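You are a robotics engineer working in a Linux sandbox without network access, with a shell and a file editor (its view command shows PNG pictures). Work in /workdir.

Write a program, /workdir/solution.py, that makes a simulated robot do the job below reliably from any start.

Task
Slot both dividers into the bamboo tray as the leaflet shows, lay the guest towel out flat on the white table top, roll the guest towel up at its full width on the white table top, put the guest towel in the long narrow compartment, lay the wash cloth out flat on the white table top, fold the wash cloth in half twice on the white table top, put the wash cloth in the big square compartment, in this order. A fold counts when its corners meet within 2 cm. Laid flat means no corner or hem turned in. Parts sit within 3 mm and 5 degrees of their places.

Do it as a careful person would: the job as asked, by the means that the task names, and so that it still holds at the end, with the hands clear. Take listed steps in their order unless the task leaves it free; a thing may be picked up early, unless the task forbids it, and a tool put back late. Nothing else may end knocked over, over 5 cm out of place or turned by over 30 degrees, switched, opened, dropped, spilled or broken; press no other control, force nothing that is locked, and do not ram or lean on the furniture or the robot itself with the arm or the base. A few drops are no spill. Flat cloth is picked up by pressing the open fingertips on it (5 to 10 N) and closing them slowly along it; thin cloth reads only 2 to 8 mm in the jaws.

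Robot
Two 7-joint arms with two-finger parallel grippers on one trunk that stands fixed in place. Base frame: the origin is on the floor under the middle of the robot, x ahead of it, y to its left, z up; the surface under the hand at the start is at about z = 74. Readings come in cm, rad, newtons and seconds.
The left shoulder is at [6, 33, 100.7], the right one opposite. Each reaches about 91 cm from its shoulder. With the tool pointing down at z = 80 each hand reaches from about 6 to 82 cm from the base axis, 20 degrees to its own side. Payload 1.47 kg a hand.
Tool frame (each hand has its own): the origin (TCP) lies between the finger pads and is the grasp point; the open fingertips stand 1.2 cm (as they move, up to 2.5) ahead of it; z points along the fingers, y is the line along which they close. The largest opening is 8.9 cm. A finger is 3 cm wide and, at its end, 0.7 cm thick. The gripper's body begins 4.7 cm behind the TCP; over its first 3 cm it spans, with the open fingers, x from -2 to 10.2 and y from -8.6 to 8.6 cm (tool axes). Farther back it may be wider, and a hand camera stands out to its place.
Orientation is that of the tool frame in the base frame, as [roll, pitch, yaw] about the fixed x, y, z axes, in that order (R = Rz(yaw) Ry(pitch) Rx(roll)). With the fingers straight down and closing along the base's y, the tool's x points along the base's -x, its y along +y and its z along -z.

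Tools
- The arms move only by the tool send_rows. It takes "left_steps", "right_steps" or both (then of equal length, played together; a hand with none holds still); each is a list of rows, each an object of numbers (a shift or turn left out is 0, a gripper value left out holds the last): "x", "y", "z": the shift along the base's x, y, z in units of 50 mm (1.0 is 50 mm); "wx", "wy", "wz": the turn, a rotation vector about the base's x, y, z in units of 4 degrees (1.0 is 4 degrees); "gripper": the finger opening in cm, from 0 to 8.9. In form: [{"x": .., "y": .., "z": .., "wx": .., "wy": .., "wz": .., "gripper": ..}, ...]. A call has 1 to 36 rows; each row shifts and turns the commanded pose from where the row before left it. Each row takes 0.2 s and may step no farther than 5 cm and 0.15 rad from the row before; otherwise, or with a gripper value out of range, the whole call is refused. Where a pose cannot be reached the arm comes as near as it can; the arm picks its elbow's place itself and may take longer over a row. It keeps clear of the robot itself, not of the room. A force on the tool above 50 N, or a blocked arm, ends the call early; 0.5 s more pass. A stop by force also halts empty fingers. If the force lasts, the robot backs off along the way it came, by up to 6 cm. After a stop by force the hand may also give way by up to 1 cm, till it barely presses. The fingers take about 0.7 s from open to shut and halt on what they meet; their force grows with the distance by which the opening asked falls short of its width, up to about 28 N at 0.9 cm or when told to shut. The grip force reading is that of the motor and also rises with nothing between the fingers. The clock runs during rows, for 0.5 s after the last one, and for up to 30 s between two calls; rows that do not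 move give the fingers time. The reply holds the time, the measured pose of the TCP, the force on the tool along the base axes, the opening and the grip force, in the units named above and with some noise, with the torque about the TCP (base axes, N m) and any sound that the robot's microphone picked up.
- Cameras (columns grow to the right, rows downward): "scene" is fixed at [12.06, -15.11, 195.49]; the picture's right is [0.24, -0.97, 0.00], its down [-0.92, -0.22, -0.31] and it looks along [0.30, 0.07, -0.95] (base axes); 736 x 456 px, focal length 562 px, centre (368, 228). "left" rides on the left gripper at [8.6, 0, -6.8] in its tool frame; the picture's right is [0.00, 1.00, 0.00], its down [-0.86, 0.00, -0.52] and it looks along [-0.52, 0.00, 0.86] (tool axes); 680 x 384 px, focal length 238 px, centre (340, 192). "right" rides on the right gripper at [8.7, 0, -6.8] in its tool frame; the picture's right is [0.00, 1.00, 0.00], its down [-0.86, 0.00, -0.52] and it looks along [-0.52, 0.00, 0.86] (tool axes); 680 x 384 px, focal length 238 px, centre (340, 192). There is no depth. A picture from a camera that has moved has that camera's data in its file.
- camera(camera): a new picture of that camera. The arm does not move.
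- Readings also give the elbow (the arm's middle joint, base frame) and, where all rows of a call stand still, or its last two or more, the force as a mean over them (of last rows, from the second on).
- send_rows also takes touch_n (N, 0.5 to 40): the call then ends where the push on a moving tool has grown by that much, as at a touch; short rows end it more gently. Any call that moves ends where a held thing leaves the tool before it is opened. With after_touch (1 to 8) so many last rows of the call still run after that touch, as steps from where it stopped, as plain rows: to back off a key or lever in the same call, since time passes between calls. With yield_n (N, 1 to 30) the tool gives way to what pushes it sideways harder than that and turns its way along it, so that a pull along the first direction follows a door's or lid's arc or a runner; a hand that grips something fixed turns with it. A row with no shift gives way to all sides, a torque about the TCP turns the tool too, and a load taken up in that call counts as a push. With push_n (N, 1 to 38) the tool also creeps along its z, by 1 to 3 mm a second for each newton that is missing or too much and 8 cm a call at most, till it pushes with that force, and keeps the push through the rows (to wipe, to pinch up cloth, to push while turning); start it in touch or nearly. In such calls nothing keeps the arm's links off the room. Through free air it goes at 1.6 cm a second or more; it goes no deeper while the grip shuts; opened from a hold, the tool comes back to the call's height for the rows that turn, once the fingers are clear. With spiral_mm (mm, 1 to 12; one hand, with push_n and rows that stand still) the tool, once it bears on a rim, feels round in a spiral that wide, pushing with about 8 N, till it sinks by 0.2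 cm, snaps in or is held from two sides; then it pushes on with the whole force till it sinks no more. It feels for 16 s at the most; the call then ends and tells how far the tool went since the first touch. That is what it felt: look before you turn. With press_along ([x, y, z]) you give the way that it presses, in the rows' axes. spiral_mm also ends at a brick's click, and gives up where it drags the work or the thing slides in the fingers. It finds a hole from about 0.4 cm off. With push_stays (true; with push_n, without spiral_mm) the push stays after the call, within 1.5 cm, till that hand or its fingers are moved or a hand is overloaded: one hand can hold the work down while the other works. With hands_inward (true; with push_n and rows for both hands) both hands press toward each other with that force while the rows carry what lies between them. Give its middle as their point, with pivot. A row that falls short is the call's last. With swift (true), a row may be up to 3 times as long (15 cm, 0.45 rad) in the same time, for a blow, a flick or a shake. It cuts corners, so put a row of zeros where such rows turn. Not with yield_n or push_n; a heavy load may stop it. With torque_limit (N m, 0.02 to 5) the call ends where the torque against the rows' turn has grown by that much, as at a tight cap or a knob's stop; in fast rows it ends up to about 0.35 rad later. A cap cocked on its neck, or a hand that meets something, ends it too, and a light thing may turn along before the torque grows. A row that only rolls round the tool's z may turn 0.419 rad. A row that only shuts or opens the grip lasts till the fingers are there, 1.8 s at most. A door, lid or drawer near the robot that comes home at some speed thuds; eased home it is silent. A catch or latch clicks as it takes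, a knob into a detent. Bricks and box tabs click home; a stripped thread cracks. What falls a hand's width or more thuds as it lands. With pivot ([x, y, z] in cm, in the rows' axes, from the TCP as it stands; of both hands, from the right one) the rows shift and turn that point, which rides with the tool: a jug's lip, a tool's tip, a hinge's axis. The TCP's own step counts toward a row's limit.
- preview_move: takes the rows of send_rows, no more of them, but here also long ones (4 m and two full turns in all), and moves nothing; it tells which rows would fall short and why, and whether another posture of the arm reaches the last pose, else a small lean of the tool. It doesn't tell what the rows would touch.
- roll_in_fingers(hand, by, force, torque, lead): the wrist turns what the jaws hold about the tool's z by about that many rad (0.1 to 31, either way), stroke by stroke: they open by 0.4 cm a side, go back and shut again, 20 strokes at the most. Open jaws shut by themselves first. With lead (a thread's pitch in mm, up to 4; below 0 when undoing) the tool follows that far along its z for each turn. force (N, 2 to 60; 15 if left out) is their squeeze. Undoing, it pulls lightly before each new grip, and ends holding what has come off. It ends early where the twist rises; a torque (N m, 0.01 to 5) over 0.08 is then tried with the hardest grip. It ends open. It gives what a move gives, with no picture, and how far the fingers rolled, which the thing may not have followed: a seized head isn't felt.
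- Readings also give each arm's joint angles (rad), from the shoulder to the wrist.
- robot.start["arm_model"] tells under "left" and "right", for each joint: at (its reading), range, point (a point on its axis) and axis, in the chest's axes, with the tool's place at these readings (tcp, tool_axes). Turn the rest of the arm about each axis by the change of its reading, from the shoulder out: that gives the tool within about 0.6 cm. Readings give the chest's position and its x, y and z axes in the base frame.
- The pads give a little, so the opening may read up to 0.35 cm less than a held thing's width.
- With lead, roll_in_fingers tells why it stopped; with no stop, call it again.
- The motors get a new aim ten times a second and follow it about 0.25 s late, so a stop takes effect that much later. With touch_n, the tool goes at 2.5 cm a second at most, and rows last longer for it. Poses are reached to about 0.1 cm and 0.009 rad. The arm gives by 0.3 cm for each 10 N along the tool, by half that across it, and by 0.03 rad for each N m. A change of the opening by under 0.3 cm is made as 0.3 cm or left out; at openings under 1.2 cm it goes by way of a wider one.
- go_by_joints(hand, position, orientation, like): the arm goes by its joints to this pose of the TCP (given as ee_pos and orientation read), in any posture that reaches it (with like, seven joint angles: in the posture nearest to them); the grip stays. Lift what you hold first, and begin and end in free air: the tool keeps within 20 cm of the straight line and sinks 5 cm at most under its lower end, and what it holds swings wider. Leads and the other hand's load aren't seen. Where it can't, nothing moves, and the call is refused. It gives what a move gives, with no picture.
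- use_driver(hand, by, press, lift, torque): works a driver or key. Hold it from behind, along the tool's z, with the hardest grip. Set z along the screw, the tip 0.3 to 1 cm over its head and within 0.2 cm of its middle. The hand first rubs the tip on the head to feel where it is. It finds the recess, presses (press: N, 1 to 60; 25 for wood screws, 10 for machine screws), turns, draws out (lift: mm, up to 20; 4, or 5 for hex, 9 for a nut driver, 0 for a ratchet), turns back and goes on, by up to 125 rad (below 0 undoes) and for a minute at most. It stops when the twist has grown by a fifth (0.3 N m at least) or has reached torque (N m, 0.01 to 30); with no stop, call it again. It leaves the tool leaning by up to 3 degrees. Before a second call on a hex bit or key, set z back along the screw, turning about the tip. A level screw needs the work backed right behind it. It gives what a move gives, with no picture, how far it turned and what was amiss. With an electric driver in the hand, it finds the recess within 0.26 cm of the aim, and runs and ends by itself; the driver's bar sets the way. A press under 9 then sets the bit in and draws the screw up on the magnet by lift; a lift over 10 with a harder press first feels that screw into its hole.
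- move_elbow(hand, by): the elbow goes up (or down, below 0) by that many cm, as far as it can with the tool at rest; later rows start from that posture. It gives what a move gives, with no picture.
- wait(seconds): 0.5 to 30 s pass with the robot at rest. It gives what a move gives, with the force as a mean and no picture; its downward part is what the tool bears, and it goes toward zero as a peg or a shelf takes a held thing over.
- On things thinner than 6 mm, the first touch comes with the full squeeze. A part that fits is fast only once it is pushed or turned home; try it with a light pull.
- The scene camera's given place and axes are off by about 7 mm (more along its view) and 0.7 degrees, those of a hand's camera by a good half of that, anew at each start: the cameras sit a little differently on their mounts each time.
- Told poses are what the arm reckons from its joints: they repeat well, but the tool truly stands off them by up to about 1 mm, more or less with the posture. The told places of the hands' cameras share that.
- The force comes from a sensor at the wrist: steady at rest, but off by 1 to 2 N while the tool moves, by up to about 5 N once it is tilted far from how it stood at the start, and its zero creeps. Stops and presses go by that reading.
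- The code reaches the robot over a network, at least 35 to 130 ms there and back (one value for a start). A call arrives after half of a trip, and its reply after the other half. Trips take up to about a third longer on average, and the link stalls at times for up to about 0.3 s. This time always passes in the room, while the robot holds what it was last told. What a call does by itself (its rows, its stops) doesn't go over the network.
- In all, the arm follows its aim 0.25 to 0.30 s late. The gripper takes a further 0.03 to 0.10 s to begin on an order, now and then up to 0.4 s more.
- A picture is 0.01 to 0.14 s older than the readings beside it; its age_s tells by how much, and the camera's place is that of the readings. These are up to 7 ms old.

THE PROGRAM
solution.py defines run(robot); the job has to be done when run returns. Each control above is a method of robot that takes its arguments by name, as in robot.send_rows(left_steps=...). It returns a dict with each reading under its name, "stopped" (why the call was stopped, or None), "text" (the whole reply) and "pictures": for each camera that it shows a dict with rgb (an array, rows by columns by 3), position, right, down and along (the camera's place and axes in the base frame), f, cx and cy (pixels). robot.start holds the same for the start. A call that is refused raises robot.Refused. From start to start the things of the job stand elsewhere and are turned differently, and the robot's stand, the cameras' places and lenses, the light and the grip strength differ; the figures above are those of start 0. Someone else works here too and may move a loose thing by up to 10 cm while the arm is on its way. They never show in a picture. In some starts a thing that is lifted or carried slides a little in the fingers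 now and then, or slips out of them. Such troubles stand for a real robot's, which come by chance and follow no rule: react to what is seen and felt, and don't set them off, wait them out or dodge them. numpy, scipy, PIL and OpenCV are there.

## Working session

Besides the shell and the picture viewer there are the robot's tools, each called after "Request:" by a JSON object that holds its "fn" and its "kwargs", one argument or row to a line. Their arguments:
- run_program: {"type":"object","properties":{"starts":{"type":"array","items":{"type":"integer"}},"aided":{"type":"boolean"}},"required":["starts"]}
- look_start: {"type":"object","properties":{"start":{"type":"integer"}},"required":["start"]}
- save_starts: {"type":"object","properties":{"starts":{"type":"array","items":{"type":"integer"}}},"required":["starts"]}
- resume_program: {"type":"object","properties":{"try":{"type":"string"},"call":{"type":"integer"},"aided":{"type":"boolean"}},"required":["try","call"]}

Start 0 reads:
t: 0.0
left_ee_pos: [37.5, 11.38, 107.03]
left_orientation: [-3.141, 0.0, -3.142]
left_force: [0.0, 0.0, 0.0]
left_wrist_torque: [0.0, 0.0, 0.0]
left_grip_width: 8.88
left_grasp_force: 0.2
left_joint angles: [0.911, -0.342, -0.257, 2.075, -0.087, 1.398, -2.457]
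left_elbow: [4.0, 37.79, 129.98]
right_ee_pos: [47.7, -28.83, 99.9]
right_orientation: [3.141, 0.0, -3.141]
right_force: [0.0, 0.0, 0.0]
right_wrist_torque: [0.0, 0.0, 0.0]
right_grip_width: 8.88
right_grasp_force: 0.1
right_joint angles: [1.309, -0.426, -1.052, 2.133, -0.387, 1.253, -2.717]
right_elbow: [7.89, -43.61, 128.4]
chest position: [0.0, 0.0, 100.69]
chest axes: [[1.0, -0.0002, 0.0], [0.0002, 1.0, 0.0], [0.0, 0.0, 1.0]]
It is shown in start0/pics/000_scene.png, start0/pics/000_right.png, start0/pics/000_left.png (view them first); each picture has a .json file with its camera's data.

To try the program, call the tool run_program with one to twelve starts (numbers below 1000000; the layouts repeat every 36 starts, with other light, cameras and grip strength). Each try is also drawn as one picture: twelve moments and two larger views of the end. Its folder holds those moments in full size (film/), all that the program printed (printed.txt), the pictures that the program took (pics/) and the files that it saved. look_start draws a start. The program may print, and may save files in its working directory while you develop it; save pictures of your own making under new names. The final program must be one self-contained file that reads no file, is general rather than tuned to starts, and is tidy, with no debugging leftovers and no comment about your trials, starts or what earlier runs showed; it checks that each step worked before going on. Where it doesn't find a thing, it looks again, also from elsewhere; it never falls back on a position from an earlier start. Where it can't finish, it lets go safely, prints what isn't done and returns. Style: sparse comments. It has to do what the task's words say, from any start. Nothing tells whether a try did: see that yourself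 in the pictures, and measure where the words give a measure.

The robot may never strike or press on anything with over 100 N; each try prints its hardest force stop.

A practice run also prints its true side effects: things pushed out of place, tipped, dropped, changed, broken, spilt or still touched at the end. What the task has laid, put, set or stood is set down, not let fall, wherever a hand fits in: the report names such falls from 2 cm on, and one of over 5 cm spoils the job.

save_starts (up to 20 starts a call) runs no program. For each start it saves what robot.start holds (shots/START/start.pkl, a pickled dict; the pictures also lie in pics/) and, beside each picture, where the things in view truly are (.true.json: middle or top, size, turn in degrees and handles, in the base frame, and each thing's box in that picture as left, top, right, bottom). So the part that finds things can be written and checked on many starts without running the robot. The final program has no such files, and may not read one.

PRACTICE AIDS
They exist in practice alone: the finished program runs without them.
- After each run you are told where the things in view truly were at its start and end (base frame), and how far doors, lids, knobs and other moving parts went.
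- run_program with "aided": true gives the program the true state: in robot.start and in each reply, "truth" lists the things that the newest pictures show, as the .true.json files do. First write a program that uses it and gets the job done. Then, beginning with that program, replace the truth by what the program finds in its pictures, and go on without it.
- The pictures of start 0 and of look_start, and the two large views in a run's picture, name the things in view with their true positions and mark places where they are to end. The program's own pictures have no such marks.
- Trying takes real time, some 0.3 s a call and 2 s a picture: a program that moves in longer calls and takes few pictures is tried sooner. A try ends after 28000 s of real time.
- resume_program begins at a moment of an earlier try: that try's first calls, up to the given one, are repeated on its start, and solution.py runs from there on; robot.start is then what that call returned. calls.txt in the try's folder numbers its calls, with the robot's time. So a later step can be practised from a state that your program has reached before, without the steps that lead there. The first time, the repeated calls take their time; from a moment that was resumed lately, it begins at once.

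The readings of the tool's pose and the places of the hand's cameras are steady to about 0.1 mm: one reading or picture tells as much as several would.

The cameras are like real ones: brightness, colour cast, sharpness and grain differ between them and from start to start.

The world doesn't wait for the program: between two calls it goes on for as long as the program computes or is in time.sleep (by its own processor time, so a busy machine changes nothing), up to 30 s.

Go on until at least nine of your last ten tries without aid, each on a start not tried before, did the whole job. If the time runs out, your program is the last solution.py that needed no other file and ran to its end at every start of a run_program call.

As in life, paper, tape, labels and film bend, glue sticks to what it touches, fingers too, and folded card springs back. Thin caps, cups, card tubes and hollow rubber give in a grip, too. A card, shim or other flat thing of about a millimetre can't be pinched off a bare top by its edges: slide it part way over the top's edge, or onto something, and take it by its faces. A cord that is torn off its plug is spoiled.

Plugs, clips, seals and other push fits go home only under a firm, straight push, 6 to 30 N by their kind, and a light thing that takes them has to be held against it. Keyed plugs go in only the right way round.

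```bash
cd /workdir; ls -laR . | head -50; cat start0/pics/*.json; nproc; free -g; python3 -V
```

```text
.:
total 16
drwxr-xr-x  4 agent agent 4096 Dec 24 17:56 .
drwxr-xr-x 22 root  root  4096 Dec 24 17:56 ..
drwxr-xr-x  2 agent agent 4096 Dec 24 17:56 pics
drwxr-xr-x  3 agent agent 4096 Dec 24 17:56 start0

./pics:
total 8
drwxr-xr-x 2 agent agent 4096 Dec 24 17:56 .
drwxr-xr-x 4 agent agent 4096 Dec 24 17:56 ..

./start0:
total 12
drwxr-xr-x 3 agent agent 4096 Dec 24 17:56 .
drwxr-xr-x 4 agent agent 4096 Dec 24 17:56 ..
drwxr-xr-x 2 agent agent 4096 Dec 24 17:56 pics

./start0/pics:
total 1140
drwxr-xr-x 2 agent agent   4096 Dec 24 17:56 .
drwxr-xr-x 3 agent agent   4096 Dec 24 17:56 ..
-rw-r--r-- 1 agent agent    194 Jan  1  1970 000_left.json
-rw-r--r-- 1 agent agent 382467 Jan  1  1970 000_left.png
-rw-r--r-- 1 agent agent    195 Jan  1  1970 000_right.json
-rw-r--r-- 1 agent agent 333214 Jan  1  1970 000_right.png
-rw-r--r-- 1 agent agent    196 Jan  1  1970 000_scene.json
-rw-r--r-- 1 agent agent 422712 Jan  1  1970 000_scene.png
{"position": [28.86, 11.38, 113.7], "right": [0.0009, 1.0, -0.0005], "down": [0.8558, -0.0006, 0.5173], "along": [0.5173, -0.0009, -0.8558], "f": 238.4, "cx": 340.0, "cy": 192.0, "age_s": 0.021}{"position": [38.97, -28.89, 106.61], "right": [0.0015, 1.0, -0.0005], "down": [0.8555, -0.001, 0.5178], "along": [0.5178, -0.0012, -0.8555], "f": 238.4, "cx": 340.0, "cy": 192.0, "age_s": 0.029}{"position": [12.06, -15.11, 195.49], "right": [0.2351, -0.972, 0.0], "down": [-0.9245, -0.2236, -0.3086], "along": [0.2999, 0.0725, -0.9512], "f": 562.3, "cx": 368.0, "cy": 228.0, "age_s": 0.035}2
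               total        used        free      shared  buff/cache   available
Mem:               3           0           3           0           0           3
Swap:              0           0           0
Python 3.13.15
```

View /workdir/start0/pics/000_scene.png

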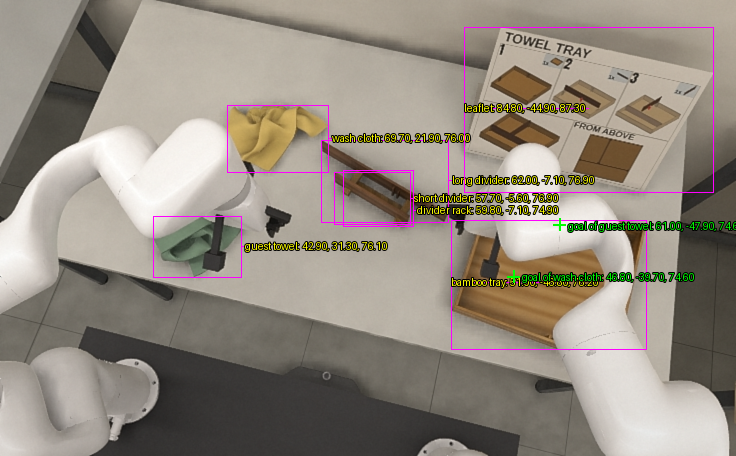

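View /workdir/start0/pics/000_right.png

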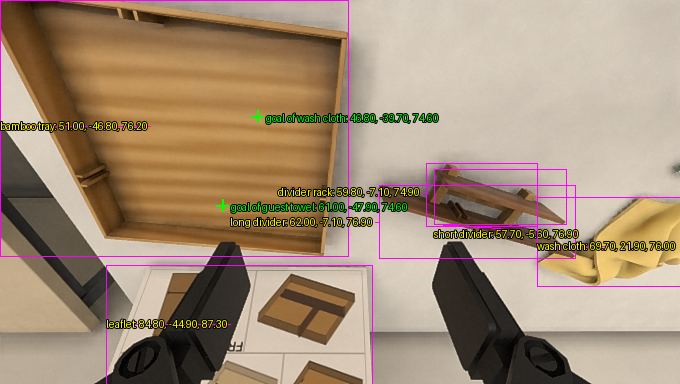

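View /workdir/start0/pics/000_left.png

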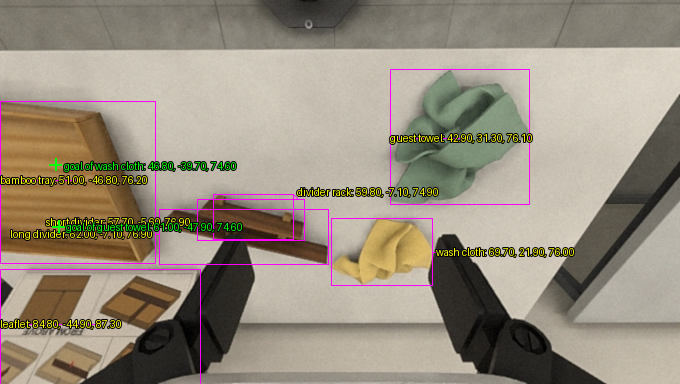

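Request:
{"fn": "save_starts", "kwargs": {
  "starts": [0,1,2,3,4,5,6,7,8,9,10,11,12,13,14,15,16,17,18,19]
}}

```text
shots/0: start.pkl, pics/000_scene.true.json, pics/000_right.true.json, pics/000_left.true.json
shots/1: start.pkl, pics/000_scene.true.json, pics/000_right.true.json, pics/000_left.true.json
shots/2: start.pkl, pics/000_scene.true.json, pics/000_right.true.json, pics/000_left.true.json
shots/3: start.pkl, pics/000_scene.true.json, pics/000_right.true.json, pics/000_left.true.json
shots/4: start.pkl, pics/000_scene.true.json, pics/000_right.true.json, pics/000_left.true.json
shots/5: start.pkl, pics/000_scene.true.json, pics/000_right.true.json, pics/000_left.true.json
shots/6: start.pkl, pics/000_scene.true.json, pics/000_right.true.json, pics/000_left.true.json
shots/7: start.pkl, pics/000_scene.true.json, pics/000_right.true.json, pics/000_left.true.json
shots/8: start.pkl, pics/000_scene.true.json, pics/000_right.true.json, pics/000_left.true.json
shots/9: start.pkl, pics/000_scene.true.json, pics/000_right.true.json, pics/000_left.true.json
shots/10: start.pkl, pics/000_scene.true.json, pics/000_right.true.json, pics/000_left.true.json
shots/11: start.pkl, pics/000_scene.true.json, pics/000_right.true.json, pics/000_left.true.json
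shots/12: start.pkl, pics/000_scene.true.json, pics/000_right.true.json, pics/000_left.true.json
shots/13: start.pkl, pics/000_scene.true.json, pics/000_right.true.json, pics/000_left.true.json
shots/14: start.pkl, pics/000_scene.true.json, pics/000_right.true.json, pics/000_left.true.json
shots/15: start.pkl, pics/000_scene.true.json, pics/000_right.true.json, pics/000_left.true.json
shots/16: start.pkl, pics/000_scene.true.json, pics/000_right.true.json, pics/000_left.true.json
shots/17: start.pkl, pics/000_scene.true.json, pics/000_right.true.json, pics/000_left.true.json
shots/18: start.pkl, pics/000_scene.true.json, pics/000_right.true.json, pics/000_left.true.json
shots/19: start.pkl, pics/000_scene.true.json, pics/000_right.true.json, pics/000_left.true.json
```

```bash
cd /workdir; ls -R shots/0; cat shots/0/pics/000_scene.true.json; echo; python3 -c "
import pickle
d=pickle.load(open('shots/0/start.pkl','rb'))
for k,v in d.items():
    if k=='pictures':
        for c,p in v.items(): print(c,{a:(b if a!='rgb' else b.shape) for a,b in p.items()})
    else: print(k,v)
"; pip list 2>/dev/null
```

```text
shots/0:
pics
start.pkl

shots/0/pics:
000_left.json
000_left.png
000_left.true.json
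000_right.json
000_right.png
000_right.true.json
000_scene.json
000_scene.png
000_scene.true.json
{"time_s": 0.0, "things": [{"name": "bamboo tray", "centre": [51.0, -46.8, 76.2], "size": [30.8, 34.2, 4.5], "yaw": 173.0, "tilt": 0, "foot_top_z": [74.0, 78.5], "box": [451, 220, 646, 349]}, {"name": "long divider", "centre": [62.0, -7.1, 76.9], "size": [32.8, 1.4, 5.0], "yaw": -108.0, "tilt": 0, "foot_top_z": [74.4, 79.4], "box": [321, 140, 448, 222]}, {"name": "short divider", "centre": [57.7, -5.6, 76.9], "size": [19.3, 0.6, 5.0], "yaw": -108.0, "tilt": 0, "foot_top_z": [74.4, 79.4], "box": [334, 172, 410, 224]}, {"name": "guest towel", "centre": [42.9, 31.3, 76.1], "corners": [[55.5, 27.5, 74.6], [41.1, 42.5, 74.8], [31.7, 27.8, 74.5], [54.7, 21.0, 74.8]], "top_z": 79.8, "own_corners": [[31.7, 27.8, 74.5], [45.3, 20.8, 76.9], [54.7, 21.0, 74.8], [34.2, 34.5, 78.6]], "lies_open": 0.29, "box": [153, 216, 241, 277]}, {"name": "white table top", "top": [64.0, -5.0, 74.0], "size": [138.0, 68.0], "yaw": -90.0}, {"name": "long narrow compartment", "top": [61.0, -47.9, 74.6], "size": [9.5, 33.0], "yaw": 173.0}, {"name": "wash cloth", "centre": [69.7, 21.9, 76.0], "corners": [[74.3, 9.0, 74.3], [72.8, 32.5, 74.3], [60.7, 26.7, 75.3], [59.4, 19.0, 74.8]], "top_z": 79.4, "own_corners": [[74.3, 9.0, 74.3], [72.3, 23.0, 74.3], [72.8, 32.5, 74.3], [59.4, 19.0, 74.8]], "lies_open": 0.32, "box": [227, 105, 328, 172]}, {"name": "big square compartment", "top": [46.8, -39.7, 74.6], "size": [19.5, 20.0], "yaw": 173.0}, {"name": "divider rack", "centre": [59.8, -7.1, 74.9], "size": [15.1, 8.0, 1.8], "yaw": -108.0, "tilt": 0, "foot_top_z": [74.0, 75.8], "box": [343, 170, 413, 226]}, {"name": "leaflet", "centre": [84.8, -44.9, 87.3], "size": [42.0, 19.3, 26.5], "yaw": -91.0, "tilt": 0, "foot_top_z":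 [74.0, 100.5], "box": [464, 27, 713, 192]}]}
stopped None
text t: 0.0
left_ee_pos: [37.5, 11.38, 107.03]
left_orientation: [-3.141, 0.0, -3.142]
left_force: [0.0, 0.0, 0.0]
left_wrist_torque: [0.0, 0.0, 0.0]
left_grip_width: 8.88
left_grasp_force: 0.2
left_joint angles: [0.911, -0.342, -0.257, 2.075, -0.087, 1.398, -2.457]
left_elbow: [4.0, 37.79, 129.98]
right_ee_pos: [47.7, -28.83, 99.9]
right_orientation: [3.141, 0.0, -3.141]
right_force: [0.0, 0.0, 0.0]
right_wrist_torque: [0.0, 0.0, 0.0]
right_grip_width: 8.88
right_grasp_force: 0.1
right_joint angles: [1.309, -0.426, -1.052, 2.133, -0.387, 1.253, -2.717]
right_elbow: [7.89, -43.61, 128.4]
chest position: [0.0, 0.0, 100.69]
chest axes: [[1.0, -0.0002, 0.0], [0.0002, 1.0, 0.0], [0.0, 0.0, 1.0]]
t 0.0
left_ee_pos [37.5, 11.38, 107.03]
left_orientation [-3.141, 0.0, -3.142]
left_force [0.0, 0.0, 0.0]
left_wrist_torque [0.0, 0.0, 0.0]
left_grip_width 8.88
left_grasp_force 0.2
left_joint angles [0.911, -0.342, -0.257, 2.075, -0.087, 1.398, -2.457]
left_elbow [4.0, 37.79, 129.98]
right_ee_pos [47.7, -28.83, 99.9]
right_orientation [3.141, 0.0, -3.141]
right_force [0.0, 0.0, 0.0]
right_wrist_torque [0.0, 0.0, 0.0]
right_grip_width 8.88
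right_grasp_force 0.1
right_joint angles [1.309, -0.426, -1.052, 2.133, -0.387, 1.253, -2.717]
right_elbow [7.89, -43.61, 128.4]
chest position [0.0, 0.0, 100.69]
chest axes [[1.0, -0.0002, 0.0], [0.0002, 1.0, 0.0], [0.0, 0.0, 1.0]]
scene {'position': array([ 12.06, -15.11, 195.49]), 'right': array([ 0.2351, -0.972 ,  0.    ]), 'down': array([-0.9245, -0.2236, -0.3086]), 'along': array([ 0.2999,  0.0725, -0.9512]), 'f': 562.3, 'cx': 368.0, 'cy': 228.0, 'age_s': 0.035, 'rgb': (456, 736, 3)}
right {'position': array([ 38.97, -28.89, 106.61]), 'right': array([ 1.5e-03,  1.0e+00, -5.0e-04]), 'down': array([ 0.8555, -0.001 ,  0.5178]), 'along': array([ 0.5178, -0.0012, -0.8555]), 'f': 238.4, 'cx': 340.0, 'cy': 192.0, 'age_s': 0.029, 'rgb': (384, 680, 3)}
left {'position': array([ 28.86,  11.38, 113.7 ]), 'right': array([ 9.e-04,  1.e+00, -5.e-04]), 'down': array([ 8.558e-01, -6.000e-04,  5.173e-01]), 'along': array([ 0.5173, -0.0009, -0.8558]), 'f': 238.4, 'cx': 340.0, 'cy': 192.0, 'age_s': 0.021, 'rgb': (384, 680, 3)}
arm_model {'left': {'at': [0.91141, -0.34191, -0.25744, 2.07537, -0.08692, 1.39853, -2.45795], 'range': [[-3.05433, 3.05433], [-2.02458, 2.05949], [-3.05433, 3.05433], [-0.05236, 3.15905], [-3.05433, 3.05433], [-1.65806, 3.10669], [-3.05433, 3.05433]], 'point': [[6.0, 33.0, 0.0], [6.0, 33.0, 0.0], [-0.02, 40.76, 27.6], [3.97, 37.8, 29.31], [31.59, 16.19, 31.03], [31.59, 16.19, 31.03], [37.48, 11.39, 21.33]], 'axis': [[0.0, 0.0, -1.0], [0.7903, 0.6127, 0.0], [0.2054, -0.265, -0.9421], [0.6174, 0.782, -0.0854], [-0.7641, 0.6219, 0.1717], [0.6313, 0.7755, 0.0002], [0.0, -0.0003, 1.0]], 'slides': [False, False, False, False, False, False, False], 'tcp': [37.48, 11.4, 6.35], 'tool_axes': [[-1.0, -0.0005, 0.0], [-0.0005, 1.0, 0.0003], [0.0, 0.0003, -1.0]]}, 'right':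 {'at': [1.30865, -0.42673, -1.05243, 2.13367, -0.38799, 1.25262, -2.71678], 'range': [[-3.05433, 3.05433], [-2.02458, 2.05949], [-3.05433, 3.05433], [-0.05236, 3.15905], [-3.05433, 3.05433], [-1.65806, 3.10669], [-3.05433, 3.05433]], 'point': [[6.0, -33.0, 0.0], [6.0, -33.0, 0.0], [2.86, -44.71, 26.67], [7.88, -43.61, 27.75], [40.77, -31.95, 23.87], [40.77, -31.95, 23.87], [47.7, -28.82, 14.17]], 'axis': [[0.0, 0.0, 1.0], [-0.9658, 0.2591, 0.0], [-0.1072, -0.3997, 0.9104], [-0.2736, 0.8921, 0.3595], [0.8656, 0.3913, -0.3124], [-0.412, 0.9112, 0.0], [0.0005, 0.0002, -1.0]], 'slides': [False, False, False, False, False, False, False], 'tcp': [47.71, -28.82, -0.81], 'tool_axes': [[-1.0, 0.0003, -0.0005], [0.0003, 1.0, 0.0002], [0.0005, 0.0002, -1.0]]}}
```

Request:
{"fn": "save_starts", "kwargs": {
  "starts": [20,21,22,23,24,25,26,27,28,29,30,31,32,33,34,35]
}}

```text
shots/20: start.pkl, pics/000_scene.true.json, pics/000_right.true.json, pics/000_left.true.json
shots/21: start.pkl, pics/000_scene.true.json, pics/000_right.true.json, pics/000_left.true.json
shots/22: start.pkl, pics/000_scene.true.json, pics/000_right.true.json, pics/000_left.true.json
shots/23: start.pkl, pics/000_scene.true.json, pics/000_right.true.json, pics/000_left.true.json
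shots/24: start.pkl, pics/000_scene.true.json, pics/000_right.true.json, pics/000_left.true.json
shots/25: start.pkl, pics/000_scene.true.json, pics/000_right.true.json, pics/000_left.true.json
shots/26: start.pkl, pics/000_scene.true.json, pics/000_right.true.json, pics/000_left.true.json
shots/27: start.pkl, pics/000_scene.true.json, pics/000_right.true.json, pics/000_left.true.json
shots/28: start.pkl, pics/000_scene.true.json, pics/000_right.true.json, pics/000_left.true.json
shots/29: start.pkl, pics/000_scene.true.json, pics/000_right.true.json, pics/000_left.true.json
shots/30: start.pkl, pics/000_scene.true.json, pics/000_right.true.json, pics/000_left.true.json
shots/31: start.pkl, pics/000_scene.true.json, pics/000_right.true.json, pics/000_left.true.json
shots/32: start.pkl, pics/000_scene.true.json, pics/000_right.true.json, pics/000_left.true.json
shots/33: start.pkl, pics/000_scene.true.json, pics/000_right.true.json, pics/000_left.true.json
shots/34: start.pkl, pics/000_scene.true.json, pics/000_right.true.json, pics/000_left.true.json
shots/35: start.pkl, pics/000_scene.true.json, pics/000_right.true.json, pics/000_left.true.json
```

```bash
cd /workdir; mkdir -p dev; cat > dev/mont.py <<'E'
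import pickle,sys,numpy as np,cv2
from PIL import Image
for g in range(3):
    ims=[]
    for s in range(g*6,g*6+6):
        d=pickle.load(open(f'shots/{s}/start.pkl','rb'))
        im=d['pictures']['scene']['rgb'].copy()
        cv2.putText(im,str(s),(10,30),0,1,(255,0,0),2)
        ims.append(im)
    Image.fromarray(np.vstack([np.hstack(ims[i*2:i*2+2]) for i in range(3)])).save(f'dev/m{g}.png')
E
python3 dev/mont.py
```

```text
(no output)
```

View /workdir/dev/m0.png

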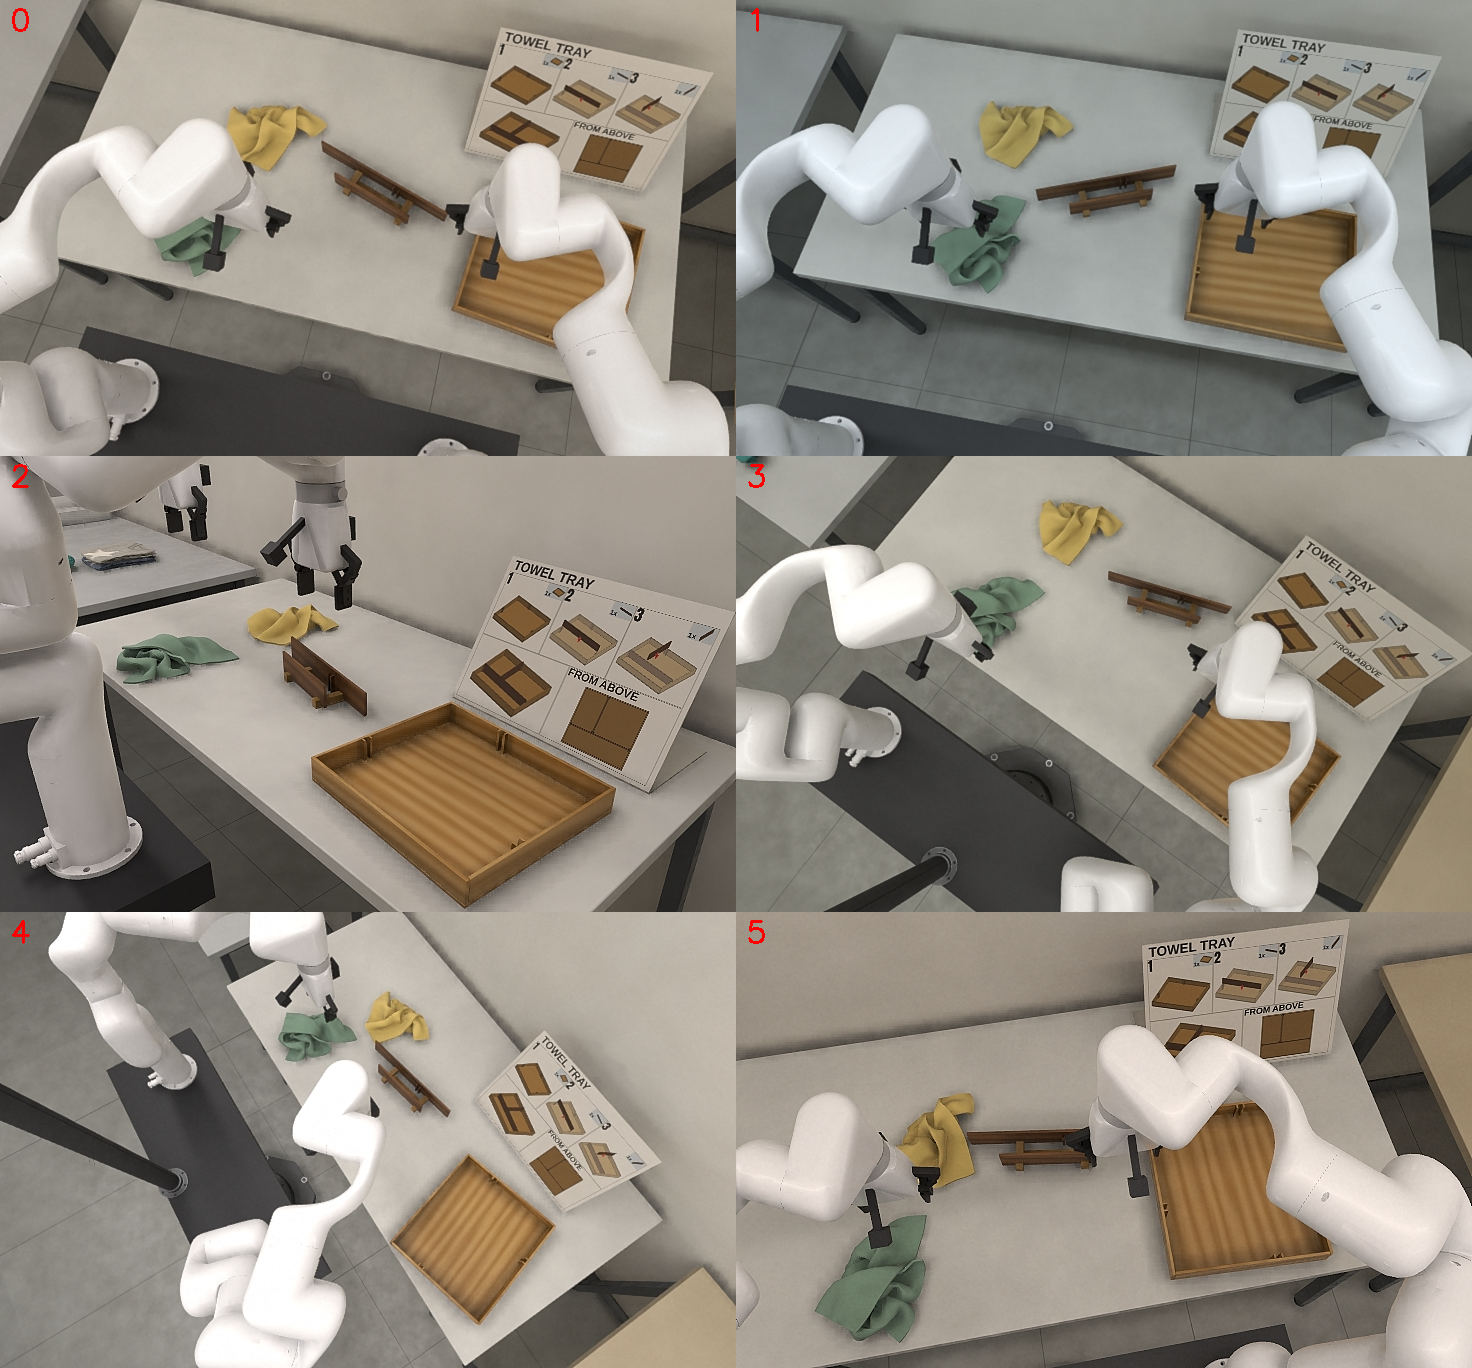

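```bash
cd /workdir; cat > dev/tab.py <<'E'
import json,pickle
for s in range(36):
    T={}
    for c in ['left','right','scene']:
        for t in json.load(open(f'shots/{s}/pics/000_{c}.true.json'))['things']: T[t['name']]=t
    d=pickle.load(open(f'shots/{s}/start.pkl','rb'))
    def f(n):
        t=T.get(n)
        if not t: return '-'
        p=t.get('centre',t.get('top'))
        return f"{p[0]:.0f},{p[1]:.0f}"+(f" {t['yaw']:.0f}" if 'yaw' in t else '')
    print(s,'tray',f('bamboo tray'),T['bamboo tray']['size'],'L',f('long divider'),T['long divider']['size'][0],'S',f('short divider'),T['short divider']['size'][0],'GT',f('guest towel'),'WC',f('wash cloth'),'tab',T['white table top']['top'],T['white table top']['size'],T['white table top']['yaw'],'lf',f('leaflet'),'nar',f('long narrow compartment'),'sq',f('big square compartment'),[k for k in T if k not in ('bamboo tray','long divider','short divider','guest towel','wash cloth','white table top','leaflet','long narrow compartment','big square compartment','divider rack')])
E
python3 dev/tab.py
```

```text
0 tray 51,-47 173 [30.8, 34.2, 4.5] L 62,-7 -108 32.8 S 58,-6 -108 19.3 GT 43,31 WC 70,22 tab [64.0, -5.0, 74.0] [138.0, 68.0] -90.0 lf 85,-45 -91 nar 61,-48 173 sq 47,-40 173 []
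1 tray 58,-49 -2 [30.8, 34.2, 4.5] L 72,-10 -68 32.8 S 67,-11 -68 19.3 GT 52,17 WC 85,15 tab [74.0, -15.0, 74.0] [138.0, 68.0] -90.0 lf - nar 48,-48 -2 sq 63,-55 -2 []
2 tray 52,-59 -5 [30.8, 34.2, 4.5] L 61,-15 -101 32.8 S 56,-14 -101 19.3 GT 41,18 WC 74,17 tab [64.0, -15.0, 74.0] [138.0, 68.0] -90.0 lf - nar 42,-58 -5 sq 56,-66 -5 []
3 tray 53,-47 176 [30.8, 34.2, 4.5] L 78,-7 -72 32.8 S 74,-9 -72 19.3 GT 47,30 WC 80,25 tab [69.0, -5.0, 74.0] [138.0, 68.0] -90.0 lf 90,-47 -94 nar 63,-48 176 sq 48,-40 176 []
4 tray 55,-59 -75 [30.8, 34.2, 4.5] L 67,-10 -80 32.8 S 62,-11 -80 19.3 GT 49,22 WC 76,11 tab [69.0, -15.0, 74.0] [138.0, 68.0] -90.0 lf - nar 52,-49 -75 sq 50,-66 -75 []
5 tray 44,-43 87 [30.8, 34.2, 4.5] L 61,-8 -98 32.8 S 56,-8 -98 19.3 GT 37,28 WC 65,16 tab [59.0, -10.0, 74.0] [138.0, 68.0] -90.0 lf - nar 44,-53 87 sq 51,-39 87 []
6 tray 54,-48 -177 [30.8, 34.2, 4.5] L 70,-9 -68 32.8 S 66,-11 -68 19.3 GT 48,26 WC 76,24 tab [69.0, -10.0, 74.0] [138.0, 68.0] -90.0 lf - nar 64,-48 -177 sq 49,-42 -177 []
7 tray 54,-57 7 [30.8, 34.2, 4.5] L 77,-19 -79 32.8 S 72,-20 -79 19.3 GT 48,20 WC 75,13 tab [69.0, -15.0, 74.0] [138.0, 68.0] -90.0 lf - nar 44,-59 7 sq 60,-63 7 []
8 tray 48,-43 4 [30.8, 34.2, 4.5] L 60,-4 -115 32.8 S 56,-2 -115 19.3 GT 43,34 WC 71,24 tab [64.0, -5.0, 74.0] [138.0, 68.0] -90.0 lf - nar 38,-43 4 sq 54,-49 4 []
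9 tray 59,-56 -92 [30.8, 34.2, 4.5] L 74,-20 -103 32.8 S 69,-19 -103 19.3 GT 51,26 WC 79,20 tab [74.0, -10.0, 74.0] [138.0, 68.0] -90.0 lf - nar 59,-46 -92 sq 52,-61 -92 []
10 tray 54,-50 -93 [30.8, 34.2, 4.5] L 67,-12 -85 32.8 S 62,-12 -85 19.3 GT 43,34 WC 72,21 tab [64.0, -5.0, 74.0] [138.0, 68.0] -90.0 lf - nar 54,-40 -93 sq 47,-54 -93 []
11 tray 61,-52 94 [30.8, 34.2, 4.5] L 70,-10 -79 32.8 S 66,-11 -79 19.3 GT 52,28 WC 83,23 tab [74.0, -5.0, 74.0] [138.0, 68.0] -90.0 lf - nar 62,-63 94 sq 67,-47 94 []
12 tray 50,-47 5 [30.8, 34.2, 4.5] L 61,-10 -74 32.8 S 57,-11 -74 19.3 GT 44,33 WC 72,25 tab [64.0, -5.0, 74.0] [138.0, 68.0] -90.0 lf - nar 40,-48 5 sq 56,-53 5 []
13 tray 45,-60 160 [30.8, 34.2, 4.5] L 55,-18 -93 32.8 S 50,-18 -93 19.3 GT 37,25 WC 65,17 tab [59.0, -15.0, 74.0] [138.0, 68.0] -90.0 lf - nar 54,-63 160 sq 42,-52 160 []
14 tray 46,-47 -172 [30.8, 34.2, 4.5] L 67,-12 -91 32.8 S 62,-12 -91 19.3 GT 37,26 WC 69,22 tab [59.0, -10.0, 74.0] [138.0, 68.0] -90.0 lf 79,-51 -92 nar 56,-45 -172 sq 40,-41 -172 []
15 tray 50,-35 -9 [30.8, 34.2, 4.5] L 75,-0 -80 32.8 S 71,-1 -80 19.3 GT 42,46 WC 74,37 tab [64.0, 5.0, 74.0] [138.0, 68.0] -90.0 lf - nar 40,-33 -9 sq 54,-42 -9 []
16 tray 42,-54 0 [30.8, 34.2, 4.5] L 54,-17 -101 32.8 S 50,-16 -101 19.3 GT 38,23 WC 69,13 tab [59.0, -15.0, 74.0] [138.0, 68.0] -90.0 lf - nar 32,-54 0 sq 47,-61 0 []
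17 tray 46,-38 -6 [30.8, 34.2, 4.5] L 80,-5 83 32.8 S 57,-3 -76 19.3 GT 37,35 WC 64,31 tab [59.0, 0.0, 74.0] [138.0, 68.0] -90.0 lf - nar 36,-37 -6 sq 50,-45 -6 []
18 tray 61,-45 -6 [30.8, 34.2, 4.5] L 73,-9 -76 32.8 S 69,-10 -76 19.3 GT 52,32 WC 83,24 tab [74.0, -5.0, 74.0] [138.0, 68.0] -90.0 lf - nar 51,-44 -6 sq 65,-52 -6 []
19 tray 46,-53 -4 [30.8, 34.2, 4.5] L 67,-22 -97 32.8 S 63,-21 -97 19.3 GT 36,21 WC 65,13 tab [59.0, -15.0, 74.0] [138.0, 68.0] -90.0 lf - nar 36,-52 -4 sq 50,-60 -4 []
20 tray 46,-47 -90 [30.8, 34.2, 4.5] L 60,-9 -100 32.8 S 55,-8 -100 19.3 GT 38,25 WC 66,25 tab [59.0, -10.0, 74.0] [138.0, 68.0] -90.0 lf - nar 46,-37 -90 sq 40,-52 -90 []
21 tray 47,-48 91 [30.8, 34.2, 4.5] L 59,-9 -108 32.8 S 55,-8 -108 19.3 GT 38,22 WC 66,18 tab [59.0, -10.0, 74.0] [138.0, 68.0] -90.0 lf - nar 47,-58 91 sq 53,-43 91 []
22 tray 51,-51 3 [30.8, 34.2, 4.5] L 78,-14 86 32.8 S 62,-18 -112 19.3 GT 43,24 WC 72,16 tab [64.0, -15.0, 74.0] [138.0, 68.0] -90.0 lf - nar 41,-51 3 sq 57,-57 3 []
23 tray 53,-50 -82 [30.8, 34.2, 4.5] L 61,-4 -77 32.8 S 56,-5 -77 19.3 GT 46,36 WC 72,27 tab [64.0, 0.0, 74.0] [138.0, 68.0] -90.0 lf - nar 51,-40 -82 sq 47,-56 -82 []
24 tray 46,-50 -103 [30.8, 34.2, 4.5] L 66,-6 -80 32.8 S 62,-6 -80 19.3 GT 38,31 WC 63,29 tab [59.0, -5.0, 74.0] [138.0, 68.0] -90.0 lf - nar 48,-40 -103 sq 39,-54 -103 []
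25 tray 52,-50 7 [30.8, 34.2, 4.5] L 65,-14 -67 32.8 S 61,-16 -67 19.3 GT 43,27 WC 72,19 tab [64.0, -10.0, 74.0] [138.0, 68.0] -90.0 lf - nar 42,-51 7 sq 58,-56 7 []
26 tray 59,-42 -6 [30.8, 34.2, 4.5] L 86,1 -80 32.8 S 68,0 -114 19.3 GT 48,35 WC 75,29 tab [69.0, 0.0, 74.0] [138.0, 68.0] -90.0 lf - nar 49,-41 -6 sq 63,-49 -6 []
27 tray 51,-39 -87 [30.8, 34.2, 4.5] L 68,-4 -93 32.8 S 64,-4 -93 19.3 GT 42,36 WC 74,25 tab [64.0, -5.0, 74.0] [138.0, 68.0] -90.0 lf - nar 51,-29 -87 sq 45,-44 -87 []
28 tray 59,-64 -89 [30.8, 34.2, 4.5] L 69,-29 -93 32.8 S 64,-29 -93 19.3 GT 47,16 WC 76,14 tab [69.0, -20.0, 74.0] [138.0, 68.0] -90.0 lf - nar 59,-54 -89 sq 53,-70 -89 []
29 tray 53,-55 -10 [30.8, 34.2, 4.5] L 65,-15 -72 32.8 S 60,-16 -72 19.3 GT 47,20 WC 75,20 tab [69.0, -15.0, 74.0] [138.0, 68.0] -90.0 lf - nar 43,-53 -10 sq 57,-62 -10 []
30 tray 49,-39 -3 [30.8, 34.2, 4.5] L 61,0 -73 32.8 S 56,-1 -73 19.3 GT 43,33 WC 75,27 tab [64.0, -5.0, 74.0] [138.0, 68.0] -90.0 lf 84,-45 -87 nar - sq 53,-46 -3 []
31 tray 58,-51 0 [30.8, 34.2, 4.5] L 71,-13 -75 32.8 S 66,-14 -75 19.3 GT 47,23 WC 72,22 tab [69.0, -10.0, 74.0] [138.0, 68.0] -90.0 lf - nar 48,-51 0 sq 62,-58 0 []
32 tray 52,-43 -173 [30.8, 34.2, 4.5] L 68,-6 -82 32.8 S 63,-7 -82 19.3 GT 41,36 WC 70,28 tab [64.0, -5.0, 74.0] [138.0, 68.0] -90.0 lf - nar 62,-41 -173 sq 46,-37 -173 []
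33 tray 43,-20 -177 [30.8, 34.2, 4.5] L 67,-11 -90 32.8 S 62,-11 -90 19.3 GT 37,34 WC 64,20 tab [59.0, -5.0, 74.0] [138.0, 68.0] -90.0 lf - nar 53,-19 -177 sq 37,-14 -177 []
34 tray 51,-55 -178 [30.8, 34.2, 4.5] L 74,-12 -67 32.8 S 70,-14 -67 19.3 GT 42,21 WC 71,17 tab [64.0, -10.0, 74.0] [138.0, 68.0] -90.0 lf - nar 61,-55 -178 sq 46,-49 -178 []
35 tray 52,-43 -4 [30.8, 34.2, 4.5] L 61,-4 -81 32.8 S 57,-5 -81 19.3 GT 41,36 WC 70,28 tab [64.0, -5.0, 74.0] [138.0, 68.0] -90.0 lf - nar 42,-42 -4 sq 57,-49 -4 []
```

```bash
cd /workdir; cat > dev/mont.py <<'E'
import pickle,sys,numpy as np,cv2
from PIL import Image
def m(ss,out,cam='scene'):
    ims=[]
    for s in ss:
        d=pickle.load(open(f'shots/{s}/start.pkl','rb'))
        im=d['pictures'][cam]['rgb'].copy()
        cv2.putText(im,str(s),(10,30),0,1,(255,0,0),2)
        ims.append(cv2.resize(im,(736,456)) if im.shape[:2]!=(456,736) else im)
    Image.fromarray(np.vstack([np.hstack(ims[i*2:i*2+2]) for i in range(len(ss)//2)])).save(out)
m([17,22,26,33,13,28],'dev/m1.png')
for s in (17,22,26):
    import json
    for t in json.load(open(f'shots/{s}/pics/000_scene.true.json'))['things']:
        if 'divider' in t['name']: print(s,t)
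for s in range(36):
    d=pickle.load(open(f'shots/{s}/start.pkl','rb'))
    p=d['pictures']['scene']
    print(s,p['position'],p['along'],p['f'],p['rgb'].shape,d['pictures']['left']['f'],d['pictures']['right']['f'],d['left_ee_pos'],d['right_ee_pos'],d['chest position'])
E
python3 dev/mont.py
```

```text
17 {'name': 'long divider', 'centre': [79.9, -5.0, 76.5], 'size': [32.8, 1.4, 5.0], 'yaw': 83.0, 'tilt': 0, 'foot_top_z': [74.0, 79.0], 'box': [291, 143, 411, 159]}
17 {'name': 'short divider', 'centre': [57.4, -3.4, 76.9], 'size': [19.3, 0.6, 5.0], 'yaw': -76.0, 'tilt': 0, 'foot_top_z': [74.4, 79.4], 'box': [314, 209, 386, 239]}
17 {'name': 'divider rack', 'centre': [60.0, -3.5, 74.9], 'size': [15.1, 8.0, 1.8], 'yaw': -76.0, 'tilt': 0, 'foot_top_z': [74.0, 75.8], 'box': [319, 196, 382, 241]}
22 {'name': 'long divider', 'centre': [77.6, -14.1, 76.5], 'size': [32.8, 1.4, 5.0], 'yaw': 86.0, 'tilt': 0, 'foot_top_z': [74.0, 79.0], 'box': [387, 134, 452, 229]}
22 {'name': 'short divider', 'centre': [61.6, -17.9, 76.9], 'size': [19.3, 0.6, 5.0], 'yaw': -112.0, 'tilt': 0, 'foot_top_z': [74.4, 79.4], 'box': [367, 178, 382, 248]}
22 {'name': 'divider rack', 'centre': [63.6, -19.5, 74.9], 'size': [15.1, 8.0, 1.8], 'yaw': -112.0, 'tilt': 0, 'foot_top_z': [74.0, 75.8], 'box': [365, 192, 406, 246]}
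26 {'name': 'long divider', 'centre': [85.6, 0.7, 76.5], 'size': [32.8, 1.4, 5.0], 'yaw': -80.0, 'tilt': 0, 'foot_top_z': [74.0, 79.0], 'box': [272, 101, 421, 158]}
26 {'name': 'short divider', 'centre': [68.0, 0.3, 76.9], 'size': [19.3, 0.6, 5.0], 'yaw': -114.0, 'tilt': 0, 'foot_top_z': [74.4, 79.4], 'box': [316, 192, 409, 225]}
26 {'name': 'divider rack', 'centre': [70.0, -1.4, 74.9], 'size': [15.1, 8.0, 1.8], 'yaw': -114.0, 'tilt': 0, 'foot_top_z': [74.0, 75.8], 'box': [329, 174, 409, 229]}
0 [ 12.06 -15.11 195.49] [ 0.2999  0.0725 -0.9512] 562.3 (456, 736, 3) 238.4 238.4 [37.5, 11.38, 107.03] [47.7, -28.83, 99.9] [0.0, 0.0, 100.69]
1 [ 11.29 -18.74 189.85] [ 0.4004  0.0659 -0.914 ] 543.7 (456, 736, 3) 238.4 238.4 [44.67, 11.88, 105.03] [56.06, -35.19, 102.11] [0.01, 0.01, 100.7]
2 [ -11.02 -107.7   132.48] [ 0.5981  0.6684 -0.4421] 626.4 (456, 736, 3) 238.4 238.4 [45.53, 8.03, 105.0] [48.86, -31.02, 100.55] [-0.01, -0.0, 100.72]
3 [ 30.19 -19.45 199.14] [ 0.1394  0.097  -0.9855] 494.7 (456, 736, 3) 238.4 238.4 [35.65, 16.15, 109.13] [60.0, -27.76, 99.66] [0.0, 0.01, 100.69]
4 [ 26.25 -54.08 194.41] [ 0.1585  0.2546 -0.954 ] 415.0 (456, 736, 3) 238.4 238.4 [50.31, 10.12, 103.49] [37.52, -27.06, 109.12] [0.02, 0.0, 100.7]
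5 [  3.41  -9.65 194.42] [ 0.418  -0.0774 -0.9051] 626.4 (456, 736, 3) 238.4 238.4 [43.19, 16.61, 100.67] [41.84, -19.76, 107.43] [-0.02, 0.0, 100.7]
6 [ 33.06 -32.78 196.15] [ 0.1445  0.185  -0.9721] 534.6 (456, 736, 3) 238.4 238.4 [37.52, 11.23, 107.57] [46.51, -31.99, 103.75] [0.0, -0.01, 100.69]
7 [ 13.05 -49.26 191.24] [ 0.3097  0.2567 -0.9155] 504.3 (456, 736, 3) 238.4 238.4 [38.93, 4.28, 109.08] [28.14, -66.39, 105.05] [0.01, 0.01, 100.69]
8 [ 25.84 -32.15 196.06] [ 0.2047  0.1281 -0.9704] 513.8 (456, 736, 3) 238.4 238.4 [44.56, 12.52, 101.99] [41.83, -19.95, 103.82] [0.02, 0.01, 100.7]
9 [ 36.84 -33.92 199.5 ] [ 0.0923  0.1161 -0.9889] 434.8 (456, 736, 3) 238.4 238.4 [43.98, 14.42, 101.22] [43.55, -29.3, 99.66] [0.01, -0.0, 100.72]
10 [ 19.02 -45.7  192.05] [ 0.2061  0.2667 -0.9415] 445.3 (456, 736, 3) 238.4 238.4 [44.3, 13.31, 102.62] [42.39, -18.67, 107.31] [0.0, 0.01, 100.7]
11 [ 35.18 -22.72 200.37] [ 0.1353  0.1136 -0.9843] 489.3 (456, 736, 3) 238.4 238.4 [42.53, 18.25, 102.69] [47.61, -26.41, 100.05] [0.0, -0.01, 100.7]
12 [ -10.77 -162.9   180.15] [ 0.3937  0.7534 -0.5266] 626.4 (456, 736, 3) 238.4 238.4 [42.56, 18.17, 106.69] [39.55, -24.0, 106.95] [-0.01, -0.01, 100.68]
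13 [  22.53 -104.9   165.96] [ 0.2739  0.6334 -0.7237] 490.7 (456, 736, 3) 238.4 238.4 [49.85, 1.44, 98.54] [37.87, -26.7, 109.12] [0.0, -0.01, 100.72]
14 [ 15.84  -9.99 196.05] [ 0.3036 -0.0831 -0.9492] 626.4 (456, 736, 3) 238.4 238.4 [44.24, 13.75, 106.0] [47.13, -30.18, 103.8] [0.0, 0.0, 100.7]
15 [ 20.6  -38.01 190.79] [ 0.2679  0.247  -0.9312] 506.6 (456, 736, 3) 238.4 238.4 [57.99, 27.76, 100.16] [37.89, -10.23, 108.12] [0.0, 0.01, 100.72]
16 [ 10.31 -41.44 194.24] [ 0.284   0.1419 -0.9483] 528.6 (456, 736, 3) 238.4 238.4 [39.0, 3.36, 109.04] [43.48, -39.15, 101.78] [0.0, 0.0, 100.7]
17 [ -9.48  -3.55 227.79] [ 0.3952 -0.0347 -0.9179] 626.4 (456, 736, 3) 238.4 238.4 [42.96, 17.22, 103.17] [41.98, -19.5, 104.34] [0.0, -0.0, 100.71]
18 [ 34.96 -47.84 192.88] [ 0.1759  0.278  -0.9443] 482.0 (456, 736, 3) 238.4 238.4 [43.49, 15.76, 106.92] [43.82, -22.82, 99.53] [-0.0, -0.01, 100.69]
19 [ 19.65 -13.78 196.87] [ 0.2915 -0.0914 -0.9522] 626.4 (456, 736, 3) 238.4 238.4 [38.94, 3.84, 107.2] [27.23, -66.97, 107.95] [-0.0, -0.0, 100.68]
20 [ 14.81 -18.55 198.32] [ 0.3092 -0.042  -0.9501] 626.4 (456, 736, 3) 238.4 238.4 [50.06, 8.92, 98.61] [31.3, -64.06, 101.23] [-0.01, -0.0, 100.7]
21 [ 12.68 -31.3  197.54] [ 0.3171  0.1322 -0.9391] 538.3 (456, 736, 3) 238.4 238.4 [44.45, 12.73, 104.4] [40.9, -21.72, 103.32] [0.02, -0.02, 100.69]
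22 [  10.47 -100.93  204.03] [ 0.2977  0.5027 -0.8116] 626.4 (456, 736, 3) 238.4 238.4 [45.07, 10.51, 99.17] [42.22, -28.99, 104.77] [-0.0, 0.0, 100.68]
23 [ 21.77  -7.49 200.98] [ 0.2209  0.0489 -0.9741] 531.9 (456, 736, 3) 238.4 238.4 [46.58, 21.38, 104.57] [41.62, -20.2, 103.13] [0.0, 0.01, 100.7]
24 [ 20.6  -35.57 198.06] [ 0.2322  0.1852 -0.9549] 573.0 (456, 736, 3) 238.4 238.4 [44.1, 14.17, 106.61] [40.43, -22.55, 104.54] [-0.02, -0.01, 100.7]
25 [ 11.45 -37.92 193.88] [ 0.336   0.1639 -0.9275] 537.8 (456, 736, 3) 238.4 238.4 [49.44, 11.76, 101.49] [48.67, -29.65, 103.17] [0.0, -0.01, 100.71]
26 [ 27.18   4.76 199.69] [ 0.2846 -0.0435 -0.9577] 626.4 (456, 736, 3) 238.4 238.4 [41.29, 20.96, 105.56] [42.09, -19.28, 101.35] [-0.02, -0.0, 100.7]
27 [ 30.95 -85.5  159.79] [ 0.2682  0.647  -0.7138] 495.1 (456, 736, 3) 238.4 238.4 [43.0, 17.16, 103.41] [41.44, -20.58, 103.09] [-0.01, -0.0, 100.7]
28 [ 15.41 -92.7  171.37] [ 0.3266  0.5459 -0.7715] 501.2 (456, 736, 3) 238.4 238.4 [46.22, 2.2, 102.67] [25.3, -68.11, 101.1] [0.01, 0.01, 100.7]
29 [ 20.31 -36.63 197.02] [ 0.2491  0.1308 -0.9596] 499.8 (456, 736, 3) 238.4 238.4 [59.75, 8.71, 104.2] [48.84, -34.64, 101.04] [-0.01, 0.01, 100.7]
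30 [ 24.18 -32.81 194.72] [ 0.2815  0.2053 -0.9373] 564.7 (456, 736, 3) 238.4 238.4 [44.1, 13.8, 103.72] [54.86, -25.65, 98.77] [0.01, 0.0, 100.69]
31 [ 16.   -55.98 225.1 ] [ 0.2109  0.2821 -0.9359] 626.4 (456, 736, 3) 238.4 238.4 [44.94, 11.02, 104.98] [48.11, -32.1, 102.57] [0.0, 0.0, 100.7]
32 [ 17.11 -31.99 193.52] [ 0.2788  0.1629 -0.9464] 548.7 (456, 736, 3) 238.4 238.4 [44.43, 13.1, 102.2] [40.77, -21.97, 103.35] [-0.0, 0.0, 100.71]
33 [  1.22 -28.97 189.47] [ 0.3931  0.1762 -0.9025] 564.1 (456, 736, 3) 238.4 238.4 [42.94, 17.26, 107.22] [43.39, -16.27, 107.37] [0.0, -0.01, 100.68]
34 [ 18.73 -40.96 194.95] [ 0.2974  0.0822 -0.9512] 620.1 (456, 736, 3) 238.4 238.4 [38.78, 5.55, 109.16] [41.2, -21.01, 103.85] [-0.01, -0.0, 100.72]
35 [ 32.61 -89.59 160.72] [ 0.2523  0.6305 -0.734 ] 478.4 (456, 736, 3) 238.4 238.4 [44.21, 13.71, 100.31] [40.41, -22.56, 106.32] [-0.02, 0.0, 100.69]
```

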